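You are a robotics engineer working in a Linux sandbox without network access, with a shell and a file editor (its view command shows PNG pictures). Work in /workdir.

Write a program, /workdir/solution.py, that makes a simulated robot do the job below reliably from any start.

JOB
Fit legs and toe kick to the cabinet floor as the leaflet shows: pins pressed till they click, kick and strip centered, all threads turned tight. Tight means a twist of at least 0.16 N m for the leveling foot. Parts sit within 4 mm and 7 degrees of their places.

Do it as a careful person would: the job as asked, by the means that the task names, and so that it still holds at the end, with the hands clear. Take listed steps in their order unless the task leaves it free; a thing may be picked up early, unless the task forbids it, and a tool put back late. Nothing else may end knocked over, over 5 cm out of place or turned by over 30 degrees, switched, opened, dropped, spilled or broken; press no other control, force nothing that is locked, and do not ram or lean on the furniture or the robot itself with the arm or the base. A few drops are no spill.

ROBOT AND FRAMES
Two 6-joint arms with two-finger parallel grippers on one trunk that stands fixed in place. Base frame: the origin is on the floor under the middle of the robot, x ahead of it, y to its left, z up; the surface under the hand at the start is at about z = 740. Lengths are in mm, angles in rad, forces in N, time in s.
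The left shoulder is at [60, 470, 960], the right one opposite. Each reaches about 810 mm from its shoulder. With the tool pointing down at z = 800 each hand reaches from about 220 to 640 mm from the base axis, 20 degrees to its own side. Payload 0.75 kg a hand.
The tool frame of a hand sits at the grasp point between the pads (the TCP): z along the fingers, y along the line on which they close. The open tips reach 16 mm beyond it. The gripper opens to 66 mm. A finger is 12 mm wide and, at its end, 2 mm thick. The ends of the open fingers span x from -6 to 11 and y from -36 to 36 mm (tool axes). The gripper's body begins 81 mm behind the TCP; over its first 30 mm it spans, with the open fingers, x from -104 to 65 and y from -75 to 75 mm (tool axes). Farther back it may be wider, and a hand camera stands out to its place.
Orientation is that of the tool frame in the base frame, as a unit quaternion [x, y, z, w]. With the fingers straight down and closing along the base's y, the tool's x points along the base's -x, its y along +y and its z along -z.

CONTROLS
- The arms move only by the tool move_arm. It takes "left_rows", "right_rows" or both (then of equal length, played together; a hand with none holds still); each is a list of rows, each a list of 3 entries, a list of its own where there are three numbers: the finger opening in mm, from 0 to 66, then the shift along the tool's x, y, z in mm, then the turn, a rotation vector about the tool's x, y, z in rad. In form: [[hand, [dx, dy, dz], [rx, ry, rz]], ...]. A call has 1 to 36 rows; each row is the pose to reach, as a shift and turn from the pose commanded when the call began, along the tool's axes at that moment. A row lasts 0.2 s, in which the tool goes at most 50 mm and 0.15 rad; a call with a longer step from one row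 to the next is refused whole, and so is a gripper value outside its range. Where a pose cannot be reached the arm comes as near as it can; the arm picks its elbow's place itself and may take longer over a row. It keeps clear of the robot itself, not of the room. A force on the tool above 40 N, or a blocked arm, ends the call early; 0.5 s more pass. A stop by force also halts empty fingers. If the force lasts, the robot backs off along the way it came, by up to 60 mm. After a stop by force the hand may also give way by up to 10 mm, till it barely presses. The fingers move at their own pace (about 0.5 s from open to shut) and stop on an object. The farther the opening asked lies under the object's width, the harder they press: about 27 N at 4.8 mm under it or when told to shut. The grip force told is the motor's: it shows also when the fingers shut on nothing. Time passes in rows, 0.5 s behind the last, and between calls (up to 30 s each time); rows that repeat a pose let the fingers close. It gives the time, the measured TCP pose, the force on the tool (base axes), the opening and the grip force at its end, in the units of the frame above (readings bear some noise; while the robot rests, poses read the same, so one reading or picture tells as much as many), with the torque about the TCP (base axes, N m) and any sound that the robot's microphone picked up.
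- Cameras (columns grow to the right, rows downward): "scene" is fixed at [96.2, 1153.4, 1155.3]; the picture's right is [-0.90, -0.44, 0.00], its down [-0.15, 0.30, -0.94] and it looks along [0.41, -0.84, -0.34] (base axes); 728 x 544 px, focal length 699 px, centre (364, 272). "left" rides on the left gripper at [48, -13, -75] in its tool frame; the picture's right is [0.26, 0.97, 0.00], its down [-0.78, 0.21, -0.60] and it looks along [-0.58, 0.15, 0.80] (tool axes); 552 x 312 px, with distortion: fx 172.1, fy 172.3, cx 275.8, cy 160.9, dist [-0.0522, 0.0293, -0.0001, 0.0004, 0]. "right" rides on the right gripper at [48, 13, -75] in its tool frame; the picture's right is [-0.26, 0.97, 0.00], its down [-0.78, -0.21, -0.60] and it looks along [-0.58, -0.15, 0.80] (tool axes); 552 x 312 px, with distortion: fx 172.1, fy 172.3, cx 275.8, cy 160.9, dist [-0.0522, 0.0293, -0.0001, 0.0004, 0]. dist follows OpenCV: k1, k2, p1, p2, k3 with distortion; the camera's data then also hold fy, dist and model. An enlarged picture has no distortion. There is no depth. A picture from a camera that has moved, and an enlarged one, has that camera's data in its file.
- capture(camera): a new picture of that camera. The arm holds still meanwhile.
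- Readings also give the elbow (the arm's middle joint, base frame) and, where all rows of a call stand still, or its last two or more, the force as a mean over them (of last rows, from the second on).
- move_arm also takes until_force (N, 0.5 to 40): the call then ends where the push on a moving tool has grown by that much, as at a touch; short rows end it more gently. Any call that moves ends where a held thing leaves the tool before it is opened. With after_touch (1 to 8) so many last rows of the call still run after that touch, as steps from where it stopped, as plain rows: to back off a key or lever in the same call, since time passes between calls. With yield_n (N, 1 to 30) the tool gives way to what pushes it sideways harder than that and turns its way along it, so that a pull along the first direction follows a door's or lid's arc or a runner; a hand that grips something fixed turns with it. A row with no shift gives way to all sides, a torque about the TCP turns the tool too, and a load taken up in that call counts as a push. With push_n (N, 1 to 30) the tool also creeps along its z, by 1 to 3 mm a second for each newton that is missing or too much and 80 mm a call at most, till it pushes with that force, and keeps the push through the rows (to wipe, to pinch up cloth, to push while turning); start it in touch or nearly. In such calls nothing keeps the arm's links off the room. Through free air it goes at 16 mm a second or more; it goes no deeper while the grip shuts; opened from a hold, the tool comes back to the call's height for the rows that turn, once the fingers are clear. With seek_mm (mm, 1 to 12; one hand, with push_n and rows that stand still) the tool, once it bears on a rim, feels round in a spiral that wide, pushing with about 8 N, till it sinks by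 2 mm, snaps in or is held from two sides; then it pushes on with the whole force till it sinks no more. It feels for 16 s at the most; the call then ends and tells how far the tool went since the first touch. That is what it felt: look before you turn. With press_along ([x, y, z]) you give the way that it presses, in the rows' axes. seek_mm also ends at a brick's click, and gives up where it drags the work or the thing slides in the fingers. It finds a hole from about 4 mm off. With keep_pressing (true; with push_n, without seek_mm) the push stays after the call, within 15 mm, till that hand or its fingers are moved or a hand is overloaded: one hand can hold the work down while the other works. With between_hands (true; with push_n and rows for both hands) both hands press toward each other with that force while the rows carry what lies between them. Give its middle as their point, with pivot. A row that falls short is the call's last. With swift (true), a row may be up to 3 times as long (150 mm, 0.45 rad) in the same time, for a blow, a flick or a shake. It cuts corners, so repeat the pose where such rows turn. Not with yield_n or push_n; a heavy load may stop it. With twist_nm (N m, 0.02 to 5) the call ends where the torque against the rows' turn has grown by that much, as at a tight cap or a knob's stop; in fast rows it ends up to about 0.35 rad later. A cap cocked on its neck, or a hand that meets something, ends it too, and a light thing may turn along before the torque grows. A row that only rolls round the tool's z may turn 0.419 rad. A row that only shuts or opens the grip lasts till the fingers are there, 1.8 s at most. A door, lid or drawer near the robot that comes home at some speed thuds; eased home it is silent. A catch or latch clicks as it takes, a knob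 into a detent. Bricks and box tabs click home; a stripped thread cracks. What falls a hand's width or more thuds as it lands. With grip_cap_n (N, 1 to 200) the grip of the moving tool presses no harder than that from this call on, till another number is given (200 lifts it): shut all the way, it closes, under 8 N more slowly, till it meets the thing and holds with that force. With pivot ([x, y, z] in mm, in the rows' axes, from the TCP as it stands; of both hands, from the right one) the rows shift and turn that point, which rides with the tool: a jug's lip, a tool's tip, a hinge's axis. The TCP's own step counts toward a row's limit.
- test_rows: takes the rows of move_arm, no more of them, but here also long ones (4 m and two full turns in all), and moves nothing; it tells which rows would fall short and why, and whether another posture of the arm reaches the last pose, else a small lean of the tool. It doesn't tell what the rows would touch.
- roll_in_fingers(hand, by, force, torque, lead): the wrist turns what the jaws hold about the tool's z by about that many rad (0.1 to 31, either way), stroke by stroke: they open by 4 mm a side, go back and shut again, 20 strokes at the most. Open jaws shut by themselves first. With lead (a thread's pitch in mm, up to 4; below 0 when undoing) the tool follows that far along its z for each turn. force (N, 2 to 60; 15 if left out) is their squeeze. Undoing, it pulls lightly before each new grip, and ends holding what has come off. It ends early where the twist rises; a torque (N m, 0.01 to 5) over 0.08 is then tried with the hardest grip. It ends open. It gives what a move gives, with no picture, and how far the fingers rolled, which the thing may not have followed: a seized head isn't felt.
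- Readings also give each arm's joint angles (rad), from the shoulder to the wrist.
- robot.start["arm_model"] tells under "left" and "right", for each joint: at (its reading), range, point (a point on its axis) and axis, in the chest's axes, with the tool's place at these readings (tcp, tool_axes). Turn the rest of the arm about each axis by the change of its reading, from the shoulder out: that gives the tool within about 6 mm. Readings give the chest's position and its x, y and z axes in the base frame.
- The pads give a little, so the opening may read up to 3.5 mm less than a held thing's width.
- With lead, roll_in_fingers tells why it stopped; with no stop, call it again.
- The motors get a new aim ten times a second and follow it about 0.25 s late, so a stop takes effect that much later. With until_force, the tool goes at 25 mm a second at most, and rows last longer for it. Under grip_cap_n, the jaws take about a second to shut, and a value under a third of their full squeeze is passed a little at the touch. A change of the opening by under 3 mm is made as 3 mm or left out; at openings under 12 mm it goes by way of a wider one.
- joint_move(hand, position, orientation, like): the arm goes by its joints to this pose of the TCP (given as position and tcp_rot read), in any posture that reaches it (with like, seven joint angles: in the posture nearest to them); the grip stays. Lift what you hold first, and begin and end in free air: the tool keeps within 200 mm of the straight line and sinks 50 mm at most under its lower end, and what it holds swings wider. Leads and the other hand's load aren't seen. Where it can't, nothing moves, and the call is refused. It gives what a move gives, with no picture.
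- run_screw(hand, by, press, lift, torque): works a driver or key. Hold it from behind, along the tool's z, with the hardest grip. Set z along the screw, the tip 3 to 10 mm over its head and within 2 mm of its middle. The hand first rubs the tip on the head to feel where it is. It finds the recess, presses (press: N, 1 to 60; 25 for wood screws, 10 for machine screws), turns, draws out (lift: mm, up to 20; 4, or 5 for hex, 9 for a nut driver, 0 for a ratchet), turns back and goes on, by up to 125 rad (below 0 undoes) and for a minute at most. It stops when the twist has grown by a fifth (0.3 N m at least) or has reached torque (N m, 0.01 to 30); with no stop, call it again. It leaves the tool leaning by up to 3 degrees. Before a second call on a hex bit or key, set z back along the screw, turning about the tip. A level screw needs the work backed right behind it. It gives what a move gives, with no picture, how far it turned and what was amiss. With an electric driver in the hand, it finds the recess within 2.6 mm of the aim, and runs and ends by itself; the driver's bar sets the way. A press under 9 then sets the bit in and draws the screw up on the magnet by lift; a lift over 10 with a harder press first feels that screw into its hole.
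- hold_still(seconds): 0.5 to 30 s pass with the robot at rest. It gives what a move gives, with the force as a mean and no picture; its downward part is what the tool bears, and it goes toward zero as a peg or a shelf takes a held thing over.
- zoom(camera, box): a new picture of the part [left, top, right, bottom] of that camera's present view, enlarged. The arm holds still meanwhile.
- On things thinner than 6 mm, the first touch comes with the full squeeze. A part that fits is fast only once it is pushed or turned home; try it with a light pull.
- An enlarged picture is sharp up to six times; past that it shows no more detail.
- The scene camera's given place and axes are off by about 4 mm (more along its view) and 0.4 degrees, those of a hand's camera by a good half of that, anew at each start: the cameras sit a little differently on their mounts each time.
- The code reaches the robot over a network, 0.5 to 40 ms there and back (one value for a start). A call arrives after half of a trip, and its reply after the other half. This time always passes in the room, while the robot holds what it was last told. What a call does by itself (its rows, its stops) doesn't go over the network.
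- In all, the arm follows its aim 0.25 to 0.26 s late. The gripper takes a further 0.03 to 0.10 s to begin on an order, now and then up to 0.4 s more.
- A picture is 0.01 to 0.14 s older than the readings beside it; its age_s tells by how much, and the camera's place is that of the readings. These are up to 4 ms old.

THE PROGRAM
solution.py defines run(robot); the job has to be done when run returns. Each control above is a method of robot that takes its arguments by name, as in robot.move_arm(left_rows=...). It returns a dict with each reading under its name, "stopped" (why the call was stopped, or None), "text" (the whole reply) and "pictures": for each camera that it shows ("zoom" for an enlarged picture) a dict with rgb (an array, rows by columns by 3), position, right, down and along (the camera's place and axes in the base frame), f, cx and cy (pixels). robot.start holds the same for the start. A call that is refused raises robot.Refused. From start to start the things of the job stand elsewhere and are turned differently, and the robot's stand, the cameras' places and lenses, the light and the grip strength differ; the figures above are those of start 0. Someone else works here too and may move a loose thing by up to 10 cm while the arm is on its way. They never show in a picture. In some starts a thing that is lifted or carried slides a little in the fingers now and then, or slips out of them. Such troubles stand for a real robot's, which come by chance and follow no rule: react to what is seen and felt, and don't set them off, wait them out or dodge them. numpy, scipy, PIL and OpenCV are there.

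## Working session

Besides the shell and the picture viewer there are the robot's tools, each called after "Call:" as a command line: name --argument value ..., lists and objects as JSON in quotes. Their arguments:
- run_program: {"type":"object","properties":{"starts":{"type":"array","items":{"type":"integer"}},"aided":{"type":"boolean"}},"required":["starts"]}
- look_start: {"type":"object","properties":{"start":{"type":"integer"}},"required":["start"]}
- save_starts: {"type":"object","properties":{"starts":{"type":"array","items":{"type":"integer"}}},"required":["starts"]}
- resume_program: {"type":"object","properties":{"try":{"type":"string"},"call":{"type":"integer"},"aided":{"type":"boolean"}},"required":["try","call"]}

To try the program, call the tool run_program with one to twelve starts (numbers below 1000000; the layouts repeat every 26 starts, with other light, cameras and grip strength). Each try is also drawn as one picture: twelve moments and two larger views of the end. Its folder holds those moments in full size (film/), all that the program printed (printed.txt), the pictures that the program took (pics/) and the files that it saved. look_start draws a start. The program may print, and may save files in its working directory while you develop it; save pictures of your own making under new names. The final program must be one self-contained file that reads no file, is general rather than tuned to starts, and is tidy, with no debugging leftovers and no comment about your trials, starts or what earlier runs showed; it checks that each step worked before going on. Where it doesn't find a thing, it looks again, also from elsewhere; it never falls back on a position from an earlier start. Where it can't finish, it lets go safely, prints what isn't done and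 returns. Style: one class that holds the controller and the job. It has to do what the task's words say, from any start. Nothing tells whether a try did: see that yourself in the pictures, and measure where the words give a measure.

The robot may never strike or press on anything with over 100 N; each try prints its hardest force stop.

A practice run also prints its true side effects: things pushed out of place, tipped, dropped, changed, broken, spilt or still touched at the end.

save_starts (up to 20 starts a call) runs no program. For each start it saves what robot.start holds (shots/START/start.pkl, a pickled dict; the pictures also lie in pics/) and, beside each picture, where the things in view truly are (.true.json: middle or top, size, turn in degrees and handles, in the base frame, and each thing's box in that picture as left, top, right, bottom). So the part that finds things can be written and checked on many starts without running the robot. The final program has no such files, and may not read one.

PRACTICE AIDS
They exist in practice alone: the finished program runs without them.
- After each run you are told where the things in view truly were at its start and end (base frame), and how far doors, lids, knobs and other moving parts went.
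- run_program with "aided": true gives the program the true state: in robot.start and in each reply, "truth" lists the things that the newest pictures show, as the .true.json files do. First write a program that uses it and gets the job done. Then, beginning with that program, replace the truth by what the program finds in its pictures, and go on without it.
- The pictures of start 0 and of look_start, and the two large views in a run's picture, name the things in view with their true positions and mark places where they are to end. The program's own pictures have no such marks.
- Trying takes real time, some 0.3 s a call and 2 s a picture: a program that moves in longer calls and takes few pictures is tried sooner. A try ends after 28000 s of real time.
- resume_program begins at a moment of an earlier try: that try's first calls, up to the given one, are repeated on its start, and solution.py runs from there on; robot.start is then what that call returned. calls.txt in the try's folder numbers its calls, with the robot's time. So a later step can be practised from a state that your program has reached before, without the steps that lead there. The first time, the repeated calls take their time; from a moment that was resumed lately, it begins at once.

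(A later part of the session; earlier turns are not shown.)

```bash
cd /workdir; cat src/i_pick.py src/k_screw.py src/l_job.py
```

```text
    # ------------------------------------------------------------ fine motion

    def glide(self, hand, path, pace=.3, load=0., **options):
        """Follow a joint path with the aim led by what sag and friction hold back, and by load at its end."""
        lead = self.lead(hand, path[-1], np.clip((path[-1] - path[0]) / (.5 * PLAY), -1, 1))
        return self.follow(hand, [*(q + lead for q in path), path[-1] + lead + load], pace, **options)

    def slide_to(self, hand, goal, pace=.3, load=0., start=None):
        """Move the tool straight to a pose."""
        path = self.line(hand, self.tool(hand) if start is None else start, goal)
        if path is None:
            raise Trouble('the %s hand cannot reach its aim' % hand)
        first = self.arms[hand].q if start is None else self.joints_for(hand, start, .1)
        if not self.glide(hand, [first, *path], pace, load):
            raise Trouble('the %s hand met something' % hand)
        return path[-1] - self.arms[hand].q

    def trace(self, hand, poses, pace, load=0., **options):
        """Go through close-set tool poses under a steady load; tells whether nothing stopped the hand."""
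        path = [self.joints_for(hand, T, .1) for T in poses]
        if any(q is None for q in path):
            raise Trouble('the %s hand cannot reach its aim' % hand)
        lead = [self.lead(hand, q, np.clip((q - p) / PLAY, -1, 1)) for p, q in zip(path, path[1:])]
        return self.follow(hand, [q + ahead + load for q, ahead in zip(path, lead[:1] + lead)], pace, **options)

    def way_up(self, hand, T, height):
        """Joint path from T straight up or, where the arm is too short for that, back along the fingers."""
        paths = [self.line(hand, T, moved(T, way * height / way[2])) for way in (EZ, T[:3, 2]) if abs(way[2]) > .4]
        best = max(filter(None, paths), key=lambda path: min(path[-1][2], .4), default=None)
        return best or self.raised(hand, T, T[2, 3] + height)

    def lower(self, hand, goal, lift=15., pace=.4):
        """Come down on a pose from lift above it, every joint moving, so that friction acts the same each time."""
        arm = self.arms[hand]
        q, up = self.joints_for(hand, goal, .08), self.way_up(hand, goal, lift)
        if q is None or up is None:
            raise Trouble('the %s hand cannot reach its aim' % hand)
        way = np.where(abs(q - up[-1]) < 2.5 * PLAY, 2.5 * PLAY * np.where(q - up[-1] < -.004, -1, 1), q - up[-1])
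        back, lead = self.lead(hand, q, np.sign(q - way - arm.q)), self.lead(hand, q, np.sign(way))
        if not self.follow(hand, [arm.q + back, q - way + back, q - way + lead, q + lead], pace):
            raise Trouble('the %s hand met something' % hand)
        return q - arm.q

    def learn(self, hand, short, share=1.):
        arm = self.arms[hand]
        arm.trim = np.clip(arm.trim + share * short, -.07, .07)

    def load(self, hand, force, point):
        """How far the joints' aims must lie ahead to press with force at a world point."""
        _, axes, pivots = chain(hand, self.arms[hand].q)
        return np.cross(axes, (point - pivots) / 1000) @ force / STIFFNESS

    def settle(self, hand, goal, point=FINGER_TIP, sideways=1., vertical=1.5, tries=4):
        """Bring a point of the tool to where it belongs at goal, learning what the soft joints leave undone."""
        arm = self.arms[hand]
        free = max(arm.force[2], 4)
        for attempt in range(tries):
            above = not attempt and self.tool(hand)[2, 3] >= goal[2, 3] + 12
            short = self.slide_to(hand, goal, .4) if above else self.lower(hand, goal)
            miss = apply(goal, point) - apply(self.tool(hand), point)
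            if arm.force[2] > free + 8 and miss[2] < 0:
                break
            self.learn(hand, short, .8 if attempt < 2 else .5)
            if norm(miss[:2]) < sideways and abs(miss[2]) < vertical:
                break
        return miss

    def hover(self, hand, goal):
        """Travel to above a pose and come down on it."""
        above = moved(goal, EZ * 15)
        self.travel(hand, above if self.joints_for(hand, above, .06) is not None else goal)
        self.learn(hand, self.lower(hand, goal, pace=.5))

    def rise(self, hand, height, pace=.5):
        arm, level = self.arms[hand], self.tool(hand)[2, 3] + height
        for _ in range(2):
            path = self.way_up(hand, self.tool(hand), max(level - self.tool(hand)[2, 3], 1))
            if path and self.glide(hand, [arm.q, *path], pace):
                return
            if arm.held and not self.grips(hand):
                raise Trouble('the %s has left the fingers' % arm.held.thing.kind)
        raise Trouble('the %s hand cannot rise' % hand)

    def withdraw(self, hand):
        """Rise till the hand is in free air, where its fingers could also shut."""
        for _ in range(4):
            if min(self.clearance(apply(self.tool(hand), self.bulk(hand, opening))) for opening in (None, 0)) < 8:
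                self.rise(hand, 30, .4)

    # ------------------------------------------------------------ picking

    def nearby(self, place, skip=()):
        """Screens of the things around a place."""
        skip = (*skip, *(arm.held.thing for arm in self.arms.values() if arm.held))
        return screens_of([t for t in self.things if not any(t is other for other in skip)
                           and distance(SHAPES[t.kind], apply(inv(t.T), [place]))[0] < 110])

    def sight(self, hand, thing, *poses, strayed=False):
        """Look closely at a resting thing that should be at one of some poses; a strayed one may lie less neatly."""
        s, T, tip = SHAPES[thing.kind], poses[0], apply(self.tool(hand), FINGER_TIP)
        points = apply(T, part_points(thing.kind))
        view = self.look(hand, points[np.linalg.norm(points - tip, axis=1) < 260], 14)
        lever, screens = T[:3, :3] @ s.middle, self.nearby(T[:3, 3], [thing])
        prior = spread([5, 5, 1.5], [.7, .7, 5], lever=lever)
        found = max([fit(s, pose, prior, [view], screens, view.f / 35) for pose in poses], key=lambda found: found.score)
        if strayed and thing.kind == 'strip':
            return side_up(found, view, screens)
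        if strayed and found.score < .6:
            aslant = fit(s, T, spread([5, 5, 2.5], 8, lever=lever), [view], screens, view.f / 30)
            return aslant if aslant.score > .6 else found
        return found

    def measure_held(self, hand, view=None):
        """Measure how the part lies in the fingers, searching wider where it seems to have slid."""
        arm, held = self.arms[hand], self.arms[hand].held
        s, points = SHAPES[held.thing.kind], apply(held.T, part_points(held.thing.kind))
        if not self.grips(hand):
            raise Trouble('the %s has left the fingers' % held.thing.kind)

        def measure(view, T):
            own = Record(**{**vars(view), 'T': arm.mount, 'screens': [(fingers(view.width, .7), frame())]})
            return fit(s, T, spread([2, .5, 2], [.8, 3, .8], lever=held.hold.pinch - T[:3, 3]), [own], (), view.f / 60)

        near = apply(self.tool(hand), points[np.linalg.norm(points, axis=1) < 130])
        found = measure(view or self.look(hand, near, 8), held.T)
        if found.score < max(.55, .8 * held.score):
            view, pinch = self.look(hand, near, 25), frame(held.hold.pinch)
            down = -self.tool(hand)[2, :3] * [1, 0, 1]
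            found = max((measure(view, pinch @ frame(down * fall + x * EX, turn(EY * a * DEG)) @ inv(pinch) @ held.T)
                         for fall in range(0, 60 if held.thing.kind == 'kick' else 30, 5)
                         for x, a in ((0, 0), (-5, 0), (5, 0), (0, -10), (0, 10))),
                        key=lambda found: found.score)
        if found.score < (.35 if held.thing.kind == 'leg' else .42):
            held.score = 0.
            raise Trouble('the %s does not lie in the fingers as it should' % held.thing.kind)
        held.T, held.score = found.T, found.score

    def sight_held(self, hand, view=None):
        """Measure how the part lies in the fingers and make sure that it is still held well."""
        held = self.arms[hand].held
        self.measure_held(hand, view)
        if (apply(inv(held.T), held.hold.pinch) - held.hold.point)[2] > 11:
            raise Trouble('the %s has slid in the fingers' % held.thing.kind)

    def pick(self, move):
        """Take a part with the planned hold; tells whether it was where it was thought to be."""
        hand, hold, thing = move.hand, move.hold, move.thing
        arm, tool = self.arms[hand], move.source @ move.stance
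        self.park(OTHER[hand])
        arm.opening = min(66., move.opening + 12)
        top = apply(move.source, part_points(thing.kind))[:, 2].max()
        self.hover(hand, moved(tool, EZ * max(top + 18 - apply(tool, FINGER_TIP)[2], 35)))
        found = self.sight(hand, thing, move.source, strayed=thing.kind in self.strayed)
        if not credible(thing.kind, found):
            self.doubt(thing)
            return False
        thing.T = found.T
        if found.T[2, :3] @ move.source[2, :3] < .7:
            return False
        arm.opening = move.opening
        self.settle(hand, found.T @ move.stance, hold.pinch, 1.5, 2., 3)
        grip = inv(self.tool(hand)) @ found.T @ move.stance @ hold.T
        grip[1, 3] -= apply(grip, hold.point)[1]
        arm.held = Record(thing=thing, hold=hold, T=grip, score=0., source=found.T)
        for _ in range(3):
            self.set_fingers(hand, 0, grip_cap_n=200)
            if self.grips(hand):
                self.rise(hand, 30, .35)
                self.sight_held(hand)
                return True
            self.set_fingers(hand, move.opening)
        arm.held = None
        self.doubt(thing)
        self.rise(hand, max(top + 18 - apply(tool, FINGER_TIP)[2], 35))
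        return False

    # ------------------------------------------------------------ screwing

    def stroke_for(self, foot):
        """The hand and the tool poses, in the foot's frame, of the best clockwise stroke around a foot."""
        best = -np.inf, None, None
        for hold in holds('foot'):
            lean = angle_between(hold.T[2, :3], -EZ)
            if lean < .65 and hold.price < SPARE:
                tools = np.array([frame(R=turn(-EZ * a * DEG)) @ inv(hold.T) for a in range(0, 720, 10)])
                for hand in SIDE:
                    world = frame(foot.T[:3, 3]) @ tools
                    extra = self.hardness(hand, world, 25) - over(lean, 0, .5)
                    smooth = abs(np.diff(inverse(hand, world), axis=0)).max(1) < .5
                    spans = ''.join('x' if ok else ' ' for ok in (extra[1:] < 4) & (extra[:-1] < 4) & smooth)
                    span = max(spans.split() or [''], key=len)
                    worth = min(len(span), 16) - 8 * lean
                    if len(span) > 3 and worth > best[0]:
                        best = worth, hand, tools[spans.index(span):][:len(span) + 1]
        if best[1] is None:
            raise Trouble('no hand can turn the foot')
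        return best[1:]

    def twist(self, hand):
        """The torque with which the hand turns clockwise about the vertical."""
        axis = self.tool(hand)[:3, 2]
        return self.arms[hand].torque @ axis / axis[2]

    def straddle(self, hand, foot, stance):
        """Bring the open fingers around a foot; tells whether it was seen on its leg."""
        self.arms[hand].opening = 62.
        self.hover(hand, frame(foot.T[:3, 3] + 35 * EZ) @ stance)
        found = self.sight(hand, foot, foot.T)
        if credible('foot', found):
            foot.T[:2, 3] = found.T[:2, 3]
            self.settle(hand, frame(foot.T[:3, 3]) @ stance)
        return credible('foot', found)

    def clutch(self, hand):
        """Take the foot with a grip that slips before the thread can suffer."""
        self.set_fingers(hand, 0, grip_cap_n=CLUTCH)
        if not 39 < self.arms[hand].width < 49:
            raise Trouble('the fingers missed the foot')

    def spin(self, hand, foot, stroke, start, floor):
        """Turn a foot stroke by stroke till it resists; the open hand begins and ends at the pose numbered start."""
        at, turns, free = start, 0., True
        while free and turns < 3.5:
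            poses = frame(foot.T[:3, 3]) @ stroke
            if at and not self.trace(hand, poses[at::-1], 3.3, swift=True):
                raise Trouble('the %s hand met something' % hand)
            self.clutch(hand)
            for part in np.array_split(np.arange(1, len(poses)), np.ceil((len(poses) - 1) / 14)):
                free = self.trace(hand, poses[part[0] - 1:part[-1] + 1], 3., swift=True, twist_nm=TIGHT)
                free &= self.twist(hand) < .6 * TIGHT
                turns += len(part) / 36
                foot.T[2, 3] = max(foot.T[2, 3] - .85 * THREAD_PITCH * len(part) / 36, floor)
                if not free:
                    break
            self.set_fingers(hand, 62)
            at = int(np.argmin([norm(gap(T, self.tool(hand))[3:]) for T in poses]))
        if at != start:
            self.trace(hand, poses[np.linspace(at, start, abs(at - start) + 1).round().astype(int)], 2., swift=True)

    def wring(self, hand, foot):
        """Turn a foot on by a few degrees at a time; tells whether it resists as a tight one does."""
        self.clutch(hand)
        start = moved(self.tool(hand), -foot.T[:3, 3])
        for degrees in (3, 7, 11, 15, 20, 25, 30, 35, 40):
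            self.slide_to(hand, frame(foot.T[:3, 3], turn(-EZ * degrees * DEG)) @ start)
            twist = self.twist(hand)
            if twist > 1.4 * TIGHT:
                break
        self.set_fingers(hand, 62)
        return twist > TIGHT

    def tighten(self, foot, seat):
        """Screw a foot down and make sure that it is tight; tells whether the foot was on its leg."""
        hand, stroke = self.stroke_for(foot)
        stroke, start = frame(-EZ) @ stroke @ frame(5 * EZ), max(len(stroke) // 2 - 2, 0)
        self.park(OTHER[hand])
        for _ in range(4):
            if not self.straddle(hand, foot, stroke[start]):
                return False
            self.spin(hand, foot, stroke, start, seat[2, 3])
            self.rise(hand, 35)
            if not self.straddle(hand, foot, stroke[start]):
                return False
            tight = self.wring(hand, foot)
            self.rise(hand, 35)
            if tight:
                return True
        raise Trouble('a foot did not get tight')

    # ------------------------------------------------------------ the job

    def bring(self, kind, place, rise, onward=None):
        """Get a part of a kind into a hand with a hold that suits a place in the panel's frame; returns that hand."""
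        for _ in range(7):
            choice = self.loose(kind)
            choice, goals = [self.busy] if self.busy else choice, twins(kind, self.panel.T @ place)
            moves = [self.plan(thing, goals, rise, False, onward) for thing in choice]
            if min(move.cost if move else np.inf for move in moves) > (11 if kind == 'pin' else 3):
                moves = [self.plan(thing, goals, rise, True, onward) for thing in choice]
            if not any(moves):
                self.make_room(choice[0])
                continue
            move = min(filter(None, moves), key=lambda move: move.cost)
            self.busy = move.thing
            if self.pick(move):
                if move.last:
                    self.arms[move.hand].held.T = self.arms[move.hand].held.T @ inv(goals[move.way]) @ goals[0]
                    return move.hand
                self.put_down(move.hand, move.goal)
            if self.clock > self.deadline:
                break
        raise Trouble('the %s could not be taken' % kind)

    def make_room(self, thing):
        """Stand the loose kick on a free place if it is near a part that no hand can take; or else look at the part anew."""
        def apart(T):
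            return distance(SHAPES['kick'], apply(inv(T), [middle_of(thing)]))[0] > 150

        for kick in self.things:
            if kick.kind == 'kick' and kick is not thing and not kick.fitted and not apart(kick.T):
                goals = [twin for T in filter(apart, self.bar_places(kick)) for twin in twins('kick', T)]
                move = goals and self.plan(kick, goals, 60, False)
                if move:
                    return self.pick(move) and self.put_down(move.hand, move.goal)
        self.doubt(thing)
        raise Trouble('no hand can bring a %s to its place' % thing.kind)

    def stage_strip(self):
        """Lay the strip ready on the panel if the fitted kick would keep the hand from taking it."""
        strip, lane, things = self.loose('strip')[0], self.panel.T @ LANES['strip'], self.things
        self.things = [thing for thing in things if thing.kind != 'kick'] + [
            Record(kind='kick', T=self.panel.T @ FITS['kick'].seats[0] @ frame(R=turn(-EX * a))) for a in (0, .11)]
        goals = twins('strip', self.panel.T @ FITS['strip'].seats[0] @ hooked('strip', 1, 1, FITS['strip'].entry))
        move = self.plan(strip, goals, 35, False)
        self.things, self.busy = things, strip
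        staging = self.plan(strip, twins('strip', lane), 130, move is None)
        if staging and (move is None or move.cost > staging.cost + 4):
            self.put_down(self.bring('strip', LANES['strip'], 130), lane)
        self.busy = None

    def insert(self, kind, slot):
        """Put a part of a kind into its place; returns its seat as measured."""
        way, place = FITS[kind], FITS[kind].seats[slot]
        base = self.fitted.get((way.base, slot), self.panel)
        if kind == 'strip':
            place = inv(self.panel.T) @ self.fitted['kick', 0].T @ inv(FITS['kick'].seats[0]) @ place
            place[0, 3] = 0
        if kind in BARS:
            start = place @ hooked(kind, 1, 1, way.entry)
            hand = self.bring(kind, start, 35, self.panel.T @ place @ inv(self.panel.T @ start) if kind == 'kick' else None)
            seat = self.hook(hand, base, place, way)
        else:
            hand = self.bring(kind, place, way.entry + 30)
            self.busy.clicks = self.clicks
            seat = self.enter(hand, base, place, way)
            if kind == 'pin' and self.clicks == self.busy.clicks:
                home = moved(self.tool(hand), -EZ * (self.carried(hand) - seat)[2, 3])
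                self.push(hand, home, apply(seat, 7 * EZ), (13, 19))
        self.release(hand, 14 if kind == 'foot' else 10)
        self.busy.T = self.panel.T @ place @ frame(EZ * THREAD_TRAVEL * (kind == 'foot'))
        if kind in ('socket', 'leg', 'clip'):
            self.confirm(hand, self.busy, seat)
        self.withdraw(hand)
        return seat

    def finish(self, kind, seat):
        """Click, tighten or centre the part that was just put in; tells whether it was there."""
        if kind == 'pin':
            return self.clicks > self.busy.clicks or self.press(self.busy, seat)
        if kind == 'foot':
            return self.tighten(self.busy, seat)
        return kind not in BARS or self.centre(self.busy)

    def complete(self, kind, slot):
        """Fit one part, starting over where something goes wrong."""
        self.busy, seat, last = None, None, Trouble('a %s does not stay in its place' % kind)
        self.deadline = self.clock + PATIENCE
        for attempt in range(8):
            try:
                if attempt:
                    self.recover()
                if kind == 'kick' and not (self.busy and self.busy.kind == kind):
                    self.stage_strip()
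                if seat is None:
                    seat = self.insert(kind, slot)
                if self.finish(kind, seat):
                    self.fitted[kind, slot], self.busy.fitted = self.busy, True
                    if kind not in BARS:
                        self.busy.T = self.panel.T @ FITS[kind].seats[slot]
                    return
                seat = None
            except self.mishaps as trouble:
                last = trouble
                print('Trouble with %s %d: %s.' % (kind, slot + 1, trouble))
            if self.clock > self.deadline:
                break
        raise last

    def recover(self):
        """Get both hands empty and into free air. A part whose lie in the fingers is in doubt may hang lower."""
        for hand, arm in self.arms.items():
            held = arm.held
            if held and arm.width < 3:
                arm.held = None
                held.thing.T = self.tool(hand) @ held.T
                self.forget(held.thing)
            elif held and not (held.score and self.grips(hand)):
                held.T, held.score = inv(self.tool(hand)) @ moved(self.carried(hand), -30 * EZ), 0.
            elif not held and arm.opening == 0 and arm.width > 3:
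                self.set_fingers(hand, arm.width + 12)
            self.withdraw(hand)
            if arm.held:
                self.lay_aside(hand)

    def work(self):
        """Do the leaflet's steps in their order."""
        steps = [(kind, slot) for kind, way in FITS.items() for slot in range(len(way.seats))]
        try:
            try:
                self.survey()
            except self.mishaps:
                self.recover()
                self.survey()
            while steps:
                self.complete(*steps[0])
                steps.pop(0)
            print('All parts are fitted.')
        except self.mishaps as trouble:
            print('Stopped because %s. Not done: %s.' % (trouble, ', '.join('%s %d' % (k, n + 1) for k, n in steps)))
        for hand in SIDE:
            try:
                self.recover()
                self.park(hand)
            except self.mishaps as trouble:
                print('The %s hand stays where it is: %s.' % (hand, trouble))
```

```bash
cd /workdir; cat src/j_place.py
```

```text
    # ------------------------------------------------------------ placing

    def carried(self, hand):
        """Where the held part is."""
        return self.tool(hand) @ self.arms[hand].held.T

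    def lookout(self, hand, target, above, focus):
        """A tool pose near above from which the target shows well around focus, past the held part."""
        arm, s = self.arms[hand], SHAPES[target.kind]
        points, others, best = self.bulk(hand), self.nearby(focus, [target]), (-1, None)
        need = 12 if arm.held.thing.kind in BARS else 6
        for up, out, count in ((0, 0, 1), (5, 25, 6), (10, 50, 8), (45, 50, 8), (60, 50, 8)):
            for angle in np.arange(count) * 2 * PI / count:
                T = moved(above, [out * np.cos(angle), out * np.sin(angle), up])
                if self.joints_for(hand, moved(T, EZ * 15)) is None or any(
                        self.clearance(apply(T, points) + EZ * z) < need for z in (0, 15, 30, 45)):
                    continue
                view = Record(T=T @ arm.mount, f=arm.lens.f * 3, centre=arm.lens.centre * 3, size=arm.lens.size * 3,
                              screens=[(fingers(int(arm.width), 1.5), T), (SHAPES[arm.held.thing.kind], T @ arm.held.T)])
                P, _, weight = visible_edges(view, s, target.T, others)
                worth = weight @ np.exp(-(np.linalg.norm(P - focus, axis=1) / 45) ** 2) * (1 - out / 250 - up / 200)
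                best = max(best, (worth, T), key=lambda pair: pair[0])
        return above if best[1] is None else best[1]

    def sight_target(self, hand, target, focus):
        """Measure the held part and the thing that it goes to in one picture; None where that isn't seen."""
        held = self.arms[hand].held
        radius = 150 if held.thing.kind in BARS else 50
        own = apply(self.carried(hand), part_points(held.thing.kind))
        own = own[np.linalg.norm(own - self.tool(hand)[:3, 3], axis=1) < 110]
        theirs = apply(target.T, part_points(target.kind))
        view = self.look(hand, np.vstack([own, focus, theirs[np.linalg.norm(theirs - focus, axis=1) < radius]]), 6)
        self.sight_held(hand, view)
        screens = [(SHAPES[held.thing.kind], self.carried(hand)), *self.nearby(focus, [target])]
        lean = 1. if target.kind in ('leg', 'clip', 'kick') else .25
        prior = spread([2.5, 2.5, .7], [lean, lean, 1.2], lever=focus - target.T[:3, 3])
        found = max((fit(SHAPES[target.kind], target.T, prior, [view], screens, view.f / k) for k in (45, 110)),
                    key=lambda found: found.score)
        return found.T if found.score > .45 else None

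    def aim(self, hand, target, place, above, focus):
        """Find the target from near above, a pose of the held part; all are given in the panel's frame.

        Returns where the panel is, going by the target, whose own place on it is place.
        """
        for _ in range(3):
            spot = apply(self.panel.T, focus)
            self.hover(hand, self.lookout(hand, target, self.panel.T @ above @ inv(self.arms[hand].held.T), spot))
            T = self.sight_target(hand, target, spot)
            if T is not None:
                return T @ inv(place)
            self.follow_panel(hand)
        raise Trouble('the %s was not seen where it should be' % target.kind)

    def sight_across(self, hand, target, T, nose):
        """Correct how the held part lies to the target, which is at T, by the fixed camera's side view."""
        arm = self.arms[hand]
        held, now = arm.held, self.carried(hand)
        own, theirs, point = SHAPES[held.thing.kind], SHAPES[target.kind], apply(now, nose)
        points = np.vstack([apply(now, part_points(held.thing.kind)), apply(T, part_points(target.kind))])
        view = self.look_across(points[np.linalg.norm(points - point, axis=1) < 110], 12)
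        others = screens_of(t for t in self.things if t is not target and t is not held.thing)
        found = fit(theirs, T, spread(3, .2, lever=point - T[:3, 3]), [view], others + [(own, now)], 12)
        if found.score < .55 or found.seen < 40:
            return
        view.T = T @ inv(found.T) @ view.T
        ray = aligning(EZ, point - apply(self.tool(hand), arm.mount[:3, 3]))
        prior = spread([.6, .6, 1.6], .35, ray, point - now[:3, 3])
        found = fit(own, now, prior, [view], others + [(theirs, T)], 7)
        if found.score > .55 and norm(apply(found.T, nose) - point) < 3.3:
            held.T = inv(self.tool(hand)) @ found.T

    def peck(self, hand, seat, entry, nose, aside, enough):
        """Try once to dip the held part's nose deep enough into its opening, which it meets entry above its seat."""
        back = inv(self.arms[hand].held.T)
        touch, dip = (moved(seat, aside + seat[:3, 2] * (entry - depth)) @ back for depth in (2, 6))
        self.lower(hand, touch, 17, .3)
        miss = apply(touch @ inv(back), nose) - apply(self.carried(hand), nose)
        self.slide_to(hand, dip, .2, start=touch)
        height = (apply(self.carried(hand), nose) - apply(seat, nose)) @ seat[:3, 2]
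        if height < entry - enough:
            return True
        self.rise(hand, 8, .3)
        self.learn(hand, inverse(hand, moved(touch, miss * [1, 1, 0])) - inverse(hand, touch), .5)
        return False

    def enter(self, hand, target, place, way):
        """Bring the held part into its opening and down to place, in the panel's frame; returns that seat."""
        held, nose, entry = self.arms[hand].held, EZ * way.nose, way.entry
        level = THREAD_TRAVEL * (held.thing.kind == 'foot')
        base = inv(self.panel.T) @ target.T
        for attempt in range(4):
            panel = self.aim(hand, target, base, moved(place, EZ * (entry + 20)), apply(place, nose + EZ * entry))
            seat = panel @ place
            self.travel(hand, moved(seat, EZ * (entry + 20)) @ inv(held.T))
            self.settle(hand, moved(seat, EZ * (entry + 5)) @ inv(held.T), apply(held.T, nose), .9, 2.5, 2)
            if attempt % 2 == 0:
                self.sight_across(hand, target, panel @ base, nose)
            for k in range(4):
                aside = turn(EZ * (attempt + k * 2 * PI / 3)) @ EX * (.6 * (attempt + 1) if k else 0)
                if self.peck(hand, seat, entry, nose, aside, way.dip - .25 * attempt):
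                    started = entry < 20 or self.sink(hand, seat, entry - 13, 2) < 4
                    if started and level + self.sink(hand, seat, level, way.force) < way.slack:
                        return seat
                    self.rise(hand, entry + 5 - (inv(seat) @ self.carried(hand))[2, 3], .3)
        raise Trouble('the %s did not go in' % held.thing.kind)

    def hook(self, hand, target, place, way):
        """Hook the held bar into what takes it and press it down to place, in the panel's frame; returns that seat."""
        held, entry = self.arms[hand].held, way.entry
        kind, base = held.thing.kind, inv(self.panel.T) @ target.T
        for attempt in range(4):
            seat = self.aim(hand, target, base, moved(place, EZ * (entry + 25)), place[:3, 3]) @ place
            wide = (1, 1.5, .6, 1.2)[attempt]

            def tool_at(lean, aside, height):
                return seat @ hooked(kind, lean, aside, height) @ inv(held.T)

            def height():
                return apply(inv(seat) @ self.carried(hand), BARS[kind].edge)[2]

            if kind == 'kick':
                self.travel(hand, moved(tool_at(1, wide, entry + 30), 12 * seat[:3, 1]))
            self.hover(hand, tool_at(1, wide, entry + 20))
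            self.settle(hand, tool_at(1, wide, entry + 7), apply(held.T, BARS[kind].edge), 1., 2.5, 2)
            down = self.load(hand, -3 * EZ, seat[:3, 3] + entry * EZ)
            self.slide_to(hand, tool_at(1, wide, entry - 3), .15, down)
            touch = height()
            across = self.load(hand, -2 * np.sign(BARS[kind].aside) * seat[:3, 1], seat[:3, 3] + entry * EZ)
            if (self.trace(hand, [tool_at(1, aside, entry - 3) for aside in (wide, 0, -.5)], .08, down + across)
                    and self.trace(hand, [tool_at(k / 4, -.5, entry - 8 + 1.25 * k) for k in range(4, -1, -1)], .2, down + across)
                    and touch - height() > 3.5):
                self.shift(hand, seat, max(height() - 3, 3))
                self.sink(hand, seat, 0, way.force)
                if touch - height() > entry - 7:
                    return seat
            self.rise(hand, entry + 15 - height(), .3)
        raise Trouble('the %s did not go in' % kind)

    def sink(self, hand, seat, level, force):
        """Take the held part down to a level above its seat and press on it; returns how far it stays above that."""
        held, up = self.arms[hand].held, seat[:3, 2]
        now = self.carried(hand)
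        self.slide_to(hand, moved(now, up * (level - (now - seat)[:3, 3] @ up)) @ inv(held.T), .25,
                      self.load(hand, -force * up, apply(self.tool(hand), held.hold.pinch)))
        return (self.carried(hand) - seat)[:3, 3] @ up - level

    def relax(self, hand):
        """Stop pressing, without moving."""
        arm = self.arms[hand]
        self.follow(hand, [arm.q + self.lead(hand, arm.q)], .4)

    def release(self, hand, slack=10.):
        arm = self.arms[hand]
        self.relax(hand)
        thing = arm.held.thing
        thing.T = self.carried(hand)
        self.set_fingers(hand, max(arm.width, arm.held.hold.width) + slack)
        arm.held, tool = None, self.tool(hand)
        if abs(tool[2, 1]) > .6:
            self.slide_to(hand, tool @ frame(-35 * EZ))
        top = apply(thing.T, part_points(thing.kind))[:, 2].max()
        self.rise(hand, max(30, top + 14 - apply(self.tool(hand), FINGER_TIP)[2]))

    def touch_down(self, hand):
        """Go straight down till the hand or its load meets something."""
        self.send(hand, [moved(self.arms[hand].command, -EZ * 10 * k) for k in range(1, 30)], until_force=10)

    def put_down(self, hand, goal):
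        """Set the held part down on a free place; by touch where it wasn't seen how it lies in the fingers."""
        held = self.arms[hand].held
        if held.thing.kind == 'kick' and held.score:
            self.travel(hand, moved(goal, EZ * 50) @ inv(held.T))
            self.measure_held(hand)
        self.hover(hand, moved(goal, EZ * 14) @ inv(held.T))
        if held.score:
            self.slide_to(hand, goal @ inv(held.T), .2, self.load(hand, -4 * EZ, goal[:3, 3]))
        else:
            self.touch_down(hand)
        self.release(hand, 14)
        held.thing.T = moved(goal, (held.thing.T - goal)[:3, 3] * [1, 1, 0])

    def lay_aside(self, hand):
        """Set the held part down on a free place that is easy to get to, or else on what lies under it."""
        arm, thing, now = self.arms[hand], self.arms[hand].held.thing, self.carried(hand)
        rests = [T for group in self.rests(thing, now) for T in group]
        rests += [arm.held.source] * bool(arm.held.source[2, 2] < .9)
        poses = np.array([twin for T in rests for twin in (twins(thing.kind, T) if thing.kind == 'pin' else [T])])
        tools = poses @ inv(arm.held.T)
        cost = self.hardness(hand, tools) + np.linalg.norm(tools - self.tool(hand), axis=(1, 2)) / 150 + 20 * abs(tools[:, 2, 1])
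        for k in np.argsort(cost)[:60]:
            if cost[k] + self.crowding(moved(tools[k], EZ * 4), arm.width + 14, [thing]) < np.inf:
                if self.route(hand, moved(tools[k], EZ * 29)):
                    return self.put_down(hand, poses[k])
        self.touch_down(hand)
        self.release(hand)

    # ------------------------------------------------------------ checking and finishing

    def confirm(self, hand, thing, seat):
        """Check by sight that a part stands at its seat, looking from the side if need be."""
        for yaw, limit in ((None, 3.5), (-1., 3.5), (0., 5.)):
            if yaw is not None:
                self.overlook(hand, apply(seat, SHAPES[thing.kind].middle), 210, yaw * SIDE[hand])
            found = self.sight(hand, thing, seat)
            if found.score > .5 and min(norm(gap(found.T, T)[:3]) for T in (seat, thing.T)) < limit:
                return
        raise Trouble('the %s is not at its place' % thing.kind)

    def push(self, hand, tool, point, forces):
        """Press down at a tool pose, harder and harder, till the pin at a point clicks; tells whether it bore the hand."""
        clicks = self.clicks
        for force in forces:
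            path = [self.arms[hand].q, self.joints_for(hand, tool, .1)]
            whole = self.glide(hand, path, .2, self.load(hand, -force * EZ, point))
            borne = self.tool(hand)[2, 3] > tool[2, 3] - 8
            if not (whole and borne) or self.clicks > clicks:
                break
        return borne

    def press(self, pin, seat):
        """Press on a pin's head with the shut fingers till it is home; tells whether the pin was in its hole."""
        top, clicks = apply(seat, 14 * EZ), self.clicks
        hand, tool = self.easiest([frame(top, pointing(yaw, roll=roll)) @ frame(-FINGER_TIP)
                                   for yaw in np.arange(12) * PI / 6 for roll in (0, .2, .4)], 0, [pin])
        self.free_view(hand)
        for attempt in range(3):
            self.hover(hand, moved(tool, EZ * 30))
            found = self.sight(hand, pin, moved(seat, 4 * EZ), seat)
            off, seen = apply(found.T, 14 * EZ) - top, found.score > .5
            self.settle(hand, moved(tool, off * [seen, seen, 0] + EZ * 11), tries=2)
            borne = self.push(hand, moved(tool, off * [seen, seen, 0]), top, (13, 19, 25, 31)[attempt:])
            self.rise(hand, 30)
            if self.clicks > clicks or (attempt and borne and seen and norm(off) < 3):
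                return True
            if not (borne or seen):
                self.forget(pin)
                return False
        raise Trouble('a pin did not click')

    def sight_bar(self, bar):
        """Measure where a seated bar lies on the panel; tells whether it was seen there."""
        s, place, seen = SHAPES[bar.kind], inv(self.panel.T) @ bar.T, False
        others = screens_of(t for t in self.fitted.values() if t is not bar)
        leans = [frame([0, y, 0], turn(-EX * a * DEG)) for y, a in (((0, 0), (1, 3), (2, 6), (0, -3)) if bar.kind == 'kick'
                                                                    else ((0, 0), (3, 1), (6, 2), (-3, -1)))]
        for end, yaw in ((-1, 0.), (1, 0.), (-1, -.6), (1, -.6)):
            aim = apply(self.panel.T, [165 * end, 70, 80])
            hand = 'left' if aim[1] > 0 else 'right'
            self.free_view(hand)
            view = self.overlook(hand, aim, 260, yaw * SIDE[hand])
            if view is None:
                continue
            panel = fit(SHAPES['panel'], self.panel.T, spread([4, 4, 1], .4), [view],
                        others + [(s, bar.T @ lean) for lean in leans], 8)
            prior = spread([.3, 1.5, 1], [2.5, .15, .3], panel.T[:3, :3])
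            found = max((fit(s, panel.T @ place @ lean, prior, [view], others, 4) for lean in leans), key=lambda f: f.score)
            if min(panel.score, found.score) > .5:
                length, seen = end_of(view, bar.kind, found.T, end), True
                if length:
                    bar.T = self.panel.T @ inv(panel.T) @ found.T @ frame([end * (length - s.high[0]), 0, 0])
                    break
        return seen

    def centre(self, bar):
        """Bring a seated bar to the middle, and the strip also over its place; tells whether it was in its seat."""
        seat = self.panel.T @ FITS[bar.kind].seats[0]
        for attempt in range(6):
            if not self.sight_bar(bar):
                return False
            along, out, up, lean, _, _ = gap(inv(seat) @ bar.T, frame())
            aligned = abs(out) < 2.7 + .2 * attempt and up < 2.5 and abs(lean) < 5 * DEG
            if abs(along) < 1.3 + .3 * attempt and (bar.kind == 'kick' or aligned or attempt > 4):
                return True
            move = self.plan(bar, twins(bar.kind, seat), 20, False)
            if move is None:
                break
            hand, hold, arm = move.hand, move.hold, self.arms[move.hand]
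            tool = move.source @ move.stance
            self.park(OTHER[hand])
            arm.opening = hold.width + 18
            self.hover(hand, moved(tool, EZ * 45))
            self.settle(hand, tool, hold.pinch, 1., 1.5, 3)
            arm.held = Record(thing=bar, hold=hold, T=inv(self.tool(hand)) @ bar.T, score=0., source=bar.T)
            self.set_fingers(hand, 0, grip_cap_n=200)
            self.shift(hand, seat, 3)
            level = self.sink(hand, seat, 0, 3)
            if bar.kind == 'strip':
                self.rock(hand, seat @ frame(EZ * (level + 1.5)), 7 + attempt / 2)
            self.release(hand)
            bar.T = seat
        raise Trouble('the %s could not be centred' % bar.kind)

    def rock(self, hand, seat, degrees):
        """Tip the kick inward by the held strip and ease it back.

        That levers the legs' ends outward in their sockets' play, so that the kick's weight no longer makes them lean.
        """
        back, pivot = inv(self.arms[hand].held.T), frame([0, -25, -71])
        poses = [seat @ pivot @ frame(R=turn(EX * a * DEG)) @ inv(pivot) @ back for a in np.linspace(0, degrees, 5)]
        self.trace(hand, [self.tool(hand), *poses[1:]], .1, self.load(hand, -1.5 * seat[:3, 1], seat[:3, 3]))
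        self.trace(hand, poses[::-1], .05)

    def shift(self, hand, seat, level):
        """Bring the held bar to the middle of its seat, at a level above it."""
        goal = seat @ frame(EZ * level)
        for _ in range(3):
            short = self.slide_to(hand, goal @ inv(self.arms[hand].held.T), .15)
            if abs((goal - self.carried(hand))[:3, 3] @ seat[:3, 0]) < .6:
                break
            self.learn(hand, short, .7)
```

```bash
cd /workdir; cat dbg.py; echo -------; cat explib.py; echo -------; cat exp.py; echo -------; cat tmp/exp_aside.py; echo ------; cat off.py; echo -----; cat pz.py; cat chk.py
```

```text
import sys, pickle, time, os, traceback, glob
np.set_printoptions(suppress=True,precision=1,linewidth=220)
_t0=time.time();_log=open('log.txt','a');_n=[0]
def log(*a):
    print(f'[{time.time()-_t0:4.0f} #{_n[0]}]',*[round(x,2) if isinstance(x,float) else x for x in a],file=_log,flush=True)
def slim(v): return dict(rgb=np.clip(v.raw,0,255).astype(np.uint8),f=v.f,cx=v.centre[0]+.5,cy=v.centre[1]+.5,T=v.T,tool=v.tool,hand=v.hand,q=v.q,width=v.width)
_mv=make_view
def make_view(p):
    v=_mv(p);v.raw=p['rgb'];v.n=_n[0];return v
CAP=[1500]
class Count:
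    def __init__(s,r): s._r=r
    def __getattr__(s,k):
        a=getattr(s._r,k)
        if k in('start','Refused'): return a
        def f(**kw):
            if _n[0]>CAP[0]: log('CAP');print('call cap');raise SystemExit
            _n[0]+=1;r=a(**kw)
            if k not in('zoom','capture'):
                t=r['text'];extra=[l for l in t.split('\n') if not l.startswith(('left_','right_','chest','clock','left joints','right joints','stops so far'))]
                if extra: log('TEXT',k,' | '.join(extra)[:400])
                print(_n[0],k,{a:b for a,b in kw.items() if 'rows' not in a},r.get('clock'),r['stopped'],' | '.join(extra)[:700],file=open('replies.txt','a'))
            return r
        return f
def g6(A,B): return gap(A,B)*[1,1,1,57.3,57.3,57.3]
def save(j,name):
    pickle.dump(({k:v for k,v in vars(j).items() if k not in('robot','mishaps') and not callable(v)},_n[0]),open(f'{name}.state','wb'));log('STATE',name)
def restore(robot,f):
    d,n=pickle.load(open('/workdir/runs/'+f+'.state','rb'));j=CabinetBase.__new__(CabinetBase);vars(j).update(d);j.robot=Count(robot);_n[0]=n;j.mishaps=(Trouble,ValueError,LookupError,robot.Refused)
    if not hasattr(j,'clicks'):
        j.clicks=0;j.fitted={(t.kind,t.slot):t for t in j.things if hasattr(t,'slot')}
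        for (k,s),t in j.fitted.items(): t.T=j.panel.T@FITS[k].seats[s]
        for a in j.arms.values():
            a.synced=True
            if a.held: a.held.score=0;a.held.hold.pinch=apply(a.held.hold.T,a.held.hold.point)
    if not hasattr(j,'vacant'): j.vacant=[]
    for k,v in (('lost',[]),('strayed',set()),('clock',0),('deadline',1e9),('busy',None)): vars(j).setdefault(k,v)
    c=j.clicks;j.note(robot.start);j.clicks=c
    if not hasattr(j,'scene'): j.scene=lens_of(pickle.load(open('/workdir/shots/'+f.split('start')[1].split('/')[0]+'/start.pkl','rb'))['pictures']['scene'])
    return j
def overlay(view,items,name,screens=()):
    im=(255*(np.clip(view.rgb,0,255)/255)**.6).astype(np.uint8);im=cv2.resize(im,None,fx=1.5,fy=1.5,interpolation=cv2.INTER_CUBIC)
    for s,T,col in items:
        P=visible_edges(view,s,T,screens)[0]
        for (u,v) in (project(view,P)[0]+.5)*1.5-.5: cv2.circle(im,(int(u*16),int(v*16)),12,col,-1,cv2.LINE_AA,4)
    os.makedirs('ov',exist_ok=True);cv2.imwrite(f'ov/{view.n:04d}_{name}.jpg',im[...,::-1])
_fit=fit;SHOW=[False]
def fit(s,T0,prior,views,screens=(),blur=4.,start=None):
    r=_fit(s,T0,prior,views,screens,blur,start)
    if SHOW[0] and len(views)==1 and hasattr(views[0],'n') and sys._getframe(1).f_code.co_name not in('agree','find_near','<genexpr>','sight_panel') and sys._getframe(2).f_code.co_name!='<genexpr>':
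        if SHOW[0]>1: pickle.dump((_n[0],[k for k in SHAPES if SHAPES[k] is s],T0,prior,dict(rgb=views[0].raw,f=views[0].f,cx=views[0].centre[0]+.5,cy=views[0].centre[1]+.5),views[0].T,views[0].screens,screens,blur,r.T),open('fits.pkl','ab'))
        k=[k for k in SHAPES if SHAPES[k] is s];k=k[0] if k else 'x'
        overlay(views[0],[(s,T0,(255,0,0)),(s,r.T,(0,255,0))],k,screens);log('  fit',k,float(r.score),int(r.seen),g6(r.T,T0),'sd',np.round(np.sqrt(np.diag(r.cov))*[1,1,1,57.3,57.3,57.3]*10).astype(int))
    return r
def traced(name,show=lambda a,r:r):
    f=getattr(CabinetBase,name)
    def g(self,*a,**k):
        r=f(self,*a,**k);safe(lambda:log(name,*show(self,a,r)));return r
    setattr(CabinetBase,name,g)
traced('settle',lambda j,a,r:(r,'trim',(j.arms[a[0]].trim*1e3).round()))
traced('rediscover',lambda j,a,r:(a[0].kind,middle_of(a[0])))
_send=CabinetBase.send
def _s(self,hand,poses,**o):
    r=_send(self,hand,poses,**o);a=self.arms[hand]
    pickle.dump((_n[0],hand,[inverse(hand,p) for p in poses],a.q,a.force,a.torque,r,bool(o)),open('moves.pkl','ab'));return r
CabinetBase.send=_s

def safe(f,*a):
    try: f(*a)
    except Exception as e: log('LOGGING FAILED',repr(e))
def logged(name,pre=None,post=None):
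    f=getattr(CabinetBase,name)
    def g(self,*a,**k):
        if pre: safe(pre,self,*a)
        try: r=f(self,*a,**k)
        except Exception as e:
            if not hasattr(e,'told'): e.told=1;log('TROUBLE',repr(e),' < '.join(f'{x.name}:{x.lineno}' for x in traceback.extract_tb(e.__traceback__)[::-1] if x.name!='g'))
            raise
        if post: safe(post,self,r,*a)
        return r
    setattr(CabinetBase,name,g)
def _tilt(T): return int(round(np.degrees(angle_between(T[:3,2],-EZ))))
logged('pick',lambda j,m:log('PICK',m.thing.kind,middle_of(m.thing).round(),m.hand,'cost',float(m.cost),'last',m.last,'tilt',_tilt(m.source@m.stance),_tilt(m.goal@inv(m.hold.T)),'swing',(rotvec(m.stance@m.hold.T)/DEG).round(),'w',m.hold.width,'to',m.goal[:3,3].round()))
logged('peck',None,lambda j,r,h,seat,entry,nose,aside,e:log('  peck',r,aside[:2],apply(inv(seat)@j.carried(h),nose)-nose-entry*EZ))
logged('sink',None,lambda j,r,h,seat,level,f:log('  sink',level,float(r),g6(j.carried(h),seat),j.arms[h].force))
logged('trace',None,lambda j,r,h,P,*a:log('  trace',len(P),g6(j.tool(h),P[-1]),'twist',float(j.arms[h].torque@j.tool(h)[:3,2]),'F',j.arms[h].force))
logged('sight_bar',None,lambda j,r,b:log('BAR',r,g6(inv(j.panel.T)@b.T,FITS[b.kind].seats[0])))
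logged('shift',None,lambda j,r,h,seat,l:log('  shift',g6(inv(seat)@j.carried(h),frame(EZ*l))))
logged('stroke_for',None,lambda j,r,*a:log('stroke',r[0],len(r[1]),_tilt(r[1][0])))
logged('follow_panel',lambda j,h:log('follow_panel',j.panel.T[:3,3]),lambda j,r,h:log('  ->',j.panel.T[:3,3],heading(j.panel.T)/DEG))
logged('recover',lambda j:log('RECOVER',[(h,a.width,bool(a.held)) for h,a in j.arms.items()]))
def _sv(j,r):
    import resource
    log('THINGS',' '.join('%s:%.2f'%(t.kind,t.score) for t in j.things if hasattr(t,'score')),'MB',resource.getrusage(resource.RUSAGE_SELF).ru_maxrss//1024);save(j,'survey');SHOW[0]=1
logged('survey',None,_sv)
logged('complete',lambda j,k,s:log('STEP',k,s),lambda j,r,k,s:(log('DONE',k,s,'clock',j.arms['left'].reply['clock']),save(j,k+str(s))))
for _k in('insert','press','tighten','centre','park'): logged(_k)
logged('push',None,lambda j,r,h,tool,pt,*a:log('  push',r,j.clicks,g6(j.tool(h),tool)[:3],j.arms[h].force))
logged('lay_aside',lambda j,h:log('ASIDE',j.arms[h].held.thing.kind))
-------
def rest_of(j,skip=()):
    try:
        for kind,way in FITS.items():
            for slot in range(len(way.seats)):
                if (kind,slot) not in j.fitted and (kind,slot) not in skip and kind not in skip: j.complete(kind,slot)
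    except j.mishaps as e: print('Stopped',e)
    for h in SIDE: j.park(h)
_tw=CabinetBase.twist
def _t(j,h):
    r=_tw(j,h)
    if sys._getframe(1).f_code.co_name=='wring': log('  wring',float(r),j.arms[h].width,j.arms[h].reply[h+'_grasp_force'])
    return r
CabinetBase.twist=_t
def fresh(robot,run='032'):
    for f in glob.glob('/workdir/shots/*/start.pkl'):
        s=pickle.load(open(f,'rb'))
        if norm(np.array(s['left_position'])-robot.start['left_position'])<.5 and norm(np.array(s['right_position'])-robot.start['right_position'])<.5:
            n=f.split('/')[-2];break
    j=restore(robot,'%s_start%s/survey'%('032' if int(n)<13 else '035',n));j.n=int(n);j.busy=None;_n[0]=0;SHOW[0]=1
    for a in j.arms.values(): a.synced=False;a.command=a.read;a.trim*=0;a.opening=66.
    return j
def shot(j,name,cam='scene'):
    cv2.imwrite(name+'.png',np.asarray(j.robot.capture(camera=cam)['pictures'][cam]['rgb'],np.uint8)[...,::-1])

def keep_views(views,name):
    pickle.dump([{k:(v.raw if k=='rgb' else x) for k,x in vars(v).items() if k not in('raw','token')} for v in views],open(name+'.views','wb'))
_sw=CabinetBase.sweep
def _sweep(j,hand,spots):
    v=_sw(j,hand,spots)
    if sys._getframe(1).f_code.co_name!='survey': keep_views(v,'sweep%04d'%_n[0]);save(j,'sweep%04d'%_n[0])
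    return v
CabinetBase.sweep=_sweep
logged('make_room',lambda j,t:log('MAKE ROOM',t.kind))
-------
logged('search',None,lambda j,r,*a:log('SEARCH',r.score,r.worth,*((middle_of(r),r.T[2,:3]) if r.score else ())))
logged('doubt',lambda j,t:log('DOUBT',t.kind,middle_of(t)))
CAP[0]=1400
def run(robot): CabinetBase(Count(robot)).work()
-------
logged('search',None,lambda j,r,*a:log('SEARCH',r.score,r.worth,*((middle_of(r),r.T[2,:3]) if r.score else ())))
logged('doubt',lambda j,t:log('DOUBT',t.kind,middle_of(t)))
logged('touch_down',lambda j,h:log('touch from',j.tool(h)[:3,3]),lambda j,r,h:log('touch at',j.tool(h)[:3,3],j.arms[h].force))
def run(robot):
    best=None
    for f in ('045_start40','045_start28','045_start27','045_start31'):
        d,n=pickle.load(open('/workdir/runs/'+f+'/survey.state','rb'))
        e=norm(d['scene'].given-lens_of(robot.start['pictures']['scene']).given)+norm(d['arms']['left'].given_mount-inv(CabinetBase(robot).arms['left'].read)@lens_of(robot.start['pictures']['left']).given)
        if best is None or e<best[0]: best=e,f
    f=best[1];log('case',best);j=restore(robot,f+'/survey');j.busy=None;_n[0]=0;SHOW[0]=1;CAP[0]=200
    for a in j.arms.values(): a.synced=False;a.command=a.read;a.trim*=0;a.opening=66.
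    j.park('left');j.park('right');j.deadline=1e9
    if f[-2:] in('40','27'):
        slot=1 if f[-2:]=='40' else 2
        j.complete('socket',slot)
        old=CabinetBase.enter
        def bad(j,hand,target,place,way):
            CabinetBase.enter=old
            seat=j.panel.T@place
            j.hover(hand,seat@frame([-6,0,way.entry+12])@inv(j.arms[hand].held.T))
            j.touch_down(hand);j.release(hand)
            raise Trouble('dropped on purpose')
        CabinetBase.enter=bad
        j.complete('pin',slot)
        return
    for kind in (('leg','pin','foot') if f[-2:]=='28' else ('kick','socket','leg')):
        t=j.loose(kind)[0];j.busy=t
        place=FITS[kind].seats[0]
        m=j.plan(t,twins(kind,j.panel.T@place),50,True)
        try:
            if kind=='leg' and f[-2:]=='28':
                m.stance=frame(24*EZ)@m.stance
                hand=m.hand;arm=j.arms[hand];arm.opening=42;j.park(OTHER[hand]);j.hover(hand,moved(m.source@m.stance,EZ*40))
                t.T=j.sight(hand,t,m.source).T;j.settle(hand,t.T@m.stance,m.hold.pinch);j.set_fingers(hand,0)
                arm.held=Record(thing=t,hold=m.hold,T=m.hold.T,score=.7,source=t.T);j.rise(hand,30)
            elif not j.pick(m): continue
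            else: j.arms[m.hand].held.score=0.
            j.recover()
            j.overlook(m.hand,middle_of(t),230)
            r=j.sight(m.hand,t,t.T);log('RESULT',kind,r.score,g6(r.T,t.T))
        except j.mishaps as e: print('trouble',kind,e)
------
# offline: load a state without a robot
import glob,os,sys
os.chdir('/workdir/tmp')
exec(''.join(open(f).read() for f in sorted(glob.glob('/workdir/src/[a-y]_*.py')))+open('/workdir/dbg.py').read())
def state(f):
    d,n=pickle.load(open('/workdir/runs/'+f+'.state','rb'));j=CabinetBase.__new__(CabinetBase);vars(j).update(d);vars(j).setdefault('lost',[]);return j
def tilt(T): return round(np.degrees(angle_between(T[:3,2],-EZ)))
def show(m): return m and (round(float(m.cost),1),m.hand,tilt(m.source@m.stance),tilt(m.goal@inv(m.hold.T)),(rotvec(m.stance@m.hold.T)/DEG).round(),m.hold.width,m.last,m.goal[:3,3].round())
-----
# python3 pz.py RUN call call ... : montage of the zoom pictures taken at (or last before) these calls
import sys,glob,re
import numpy as np
from PIL import Image
from mont import mont
def pics(run):
    calls=[int(l.split()[0]) for l in open(f'runs/{run}/calls.txt') if re.search(r' (zoom|capture)',l)]
    files=[f for f in sorted(glob.glob(f'runs/{run}/pics/*.png'),key=lambda f:int(f.split('/')[-1].split('_')[0])) if not f.split('/')[-1].startswith('000')]
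    return dict(zip(calls,files))
if __name__=='__main__':
    fs=[];ls=[]
    for a in sys.argv[1:]:
        if not a.isdigit(): P=pics(a);run=a;continue
        c=max(k for k in P if k<=int(a));im=Image.open(P[c]).convert('RGB');im.thumbnail((552,312));fs.append(np.array(im));ls.append(f'{run} #{c}')
    mont(fs,'tmp/m.jpg',3,1.0,ls)
# python3 chk.py  (rows: start, panel x y yaw, kick x y z, strip x y z)
import numpy as np,sys
for l in sys.stdin:
    s,px,py,yaw,*r=map(float,l.split());a=np.radians(yaw);X=np.array([np.cos(a),np.sin(a)]);Y=np.array([-X[1],X[0]]);o=[]
    for (x,y,z),z0 in ((r[:3],758+29.2+40),(r[3:],758+97.2+8)):
        d=np.array([x-px,y-py]);e=np.array([d@X,d@Y-89.85,z-z0]);o.append('%s |%.1f|'%(e.round(1),np.linalg.norm(e)))
    print(int(s),'kick',o[0],'strip',o[1])
```

```bash
cd /workdir; cat runs/047_start49/printed.txt; sed -n 600,690p runs/047_start49/calls.txt | cut -c1-220; ls runs/047_start49 runs/047_start49/film
```

```text
A pin is not where it was; looking for it.
A foot is not where it was; looking for it.
Trouble with foot 2: a foot was not found.
Trouble with foot 2: a foot was not found.
Trouble with foot 2: a foot was not found.
Stopped because a foot was not found. Not done: foot 2, foot 3, foot 4, kick 1, strip 1.
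600 951.0 s move_arm
601 951.1 s zoom
602 952.5 s move_arm
603 954.0 s move_arm
604 955.6 s move_arm
605 956.7 s move_arm
606 957.9 s move_arm
607 959.2 s move_arm
608 961.0 s move_arm
609 961.9 s move_arm
610 963.1 s move_arm
611 965.6 s move_arm
612 968.4 s move_arm
613 969.5 s move_arm
614 969.6 s zoom
615 971.0 s move_arm
616 972.4 s move_arm
617 973.8 s move_arm
618 973.8 s zoom
619 976.9 s move_arm
620 978.4 s move_arm
621 978.5 s zoom
622 979.6 s move_arm
623 980.8 s move_arm
624 980.8 s zoom
625 983.2 s move_arm
626 984.1 s move_arm
627 985.5 s move_arm
628 987.2 s move_arm
629 988.2 s move_arm
630 989.3 s move_arm
631 990.3 s move_arm
632 991.6 s move_arm
633 992.8 s move_arm
634 994.8 s move_arm
635 996.2 s move_arm
636 996.2 s zoom
637 997.6 s move_arm
638 998.9 s move_arm
639 1000.3 s move_arm
640 1003.0 s move_arm
641 1004.8 s move_arm
642 1007.0 s move_arm
643 1008.5 s move_arm
644 1010.9 s move_arm
645 1012.7 s move_arm
646 1014.8 s move_arm
647 1016.4 s move_arm
648 1019.1 s move_arm
649 1020.9 s move_arm
650 1023.1 s move_arm
651 1024.6 s move_arm
652 1027.4 s move_arm
653 1029.2 s move_arm
654 1031.3 s move_arm
655 1032.9 s move_arm
656 1035.7 s move_arm
657 1037.5 s move_arm
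658 1039.8 s move_arm
659 1041.3 s move_arm
660 1044.3 s move_arm
661 1046.1 s move_arm
662 1048.2 s move_arm
663 1049.8 s move_arm
664 1052.5 s move_arm
665 1054.1 s move_arm
666 1056.3 s move_arm
667 1057.9 s move_arm
668 1060.6 s move_arm
669 1062.4 s move_arm
670 1064.2 s move_arm
671 1065.5 s move_arm
672 1066.3 s joint_move
673 1067.2 s move_arm
674 1068.6 s move_arm
675 1068.6 s zoom
676 1070.8 s move_arm
677 1071.9 s move_arm
678 1072.0 s zoom
679 1074.0 s move_arm
680 1074.1 s zoom
681 1075.3 s move_arm
682 1075.3 s zoom
683 1078.4 s move_arm
684 1078.5 s zoom
685 1099.1 s move_arm
686 1099.2 s zoom
687 1101.4 s move_arm
688 1101.5 s zoom
689 1111.1 s move_arm
690 1111.1 s zoom
runs/047_start49:
calls.txt
film
film.png
pics
printed.txt
solution.py

runs/047_start49/film:
00_0s.png
01_40s.png
02_95s.png
03_169s.png
04_286s.png
05_402s.png
06_614s.png
07_840s.png
08_1036s.png
09_1227s.png
10_1544s.png
11_1796s.png
```

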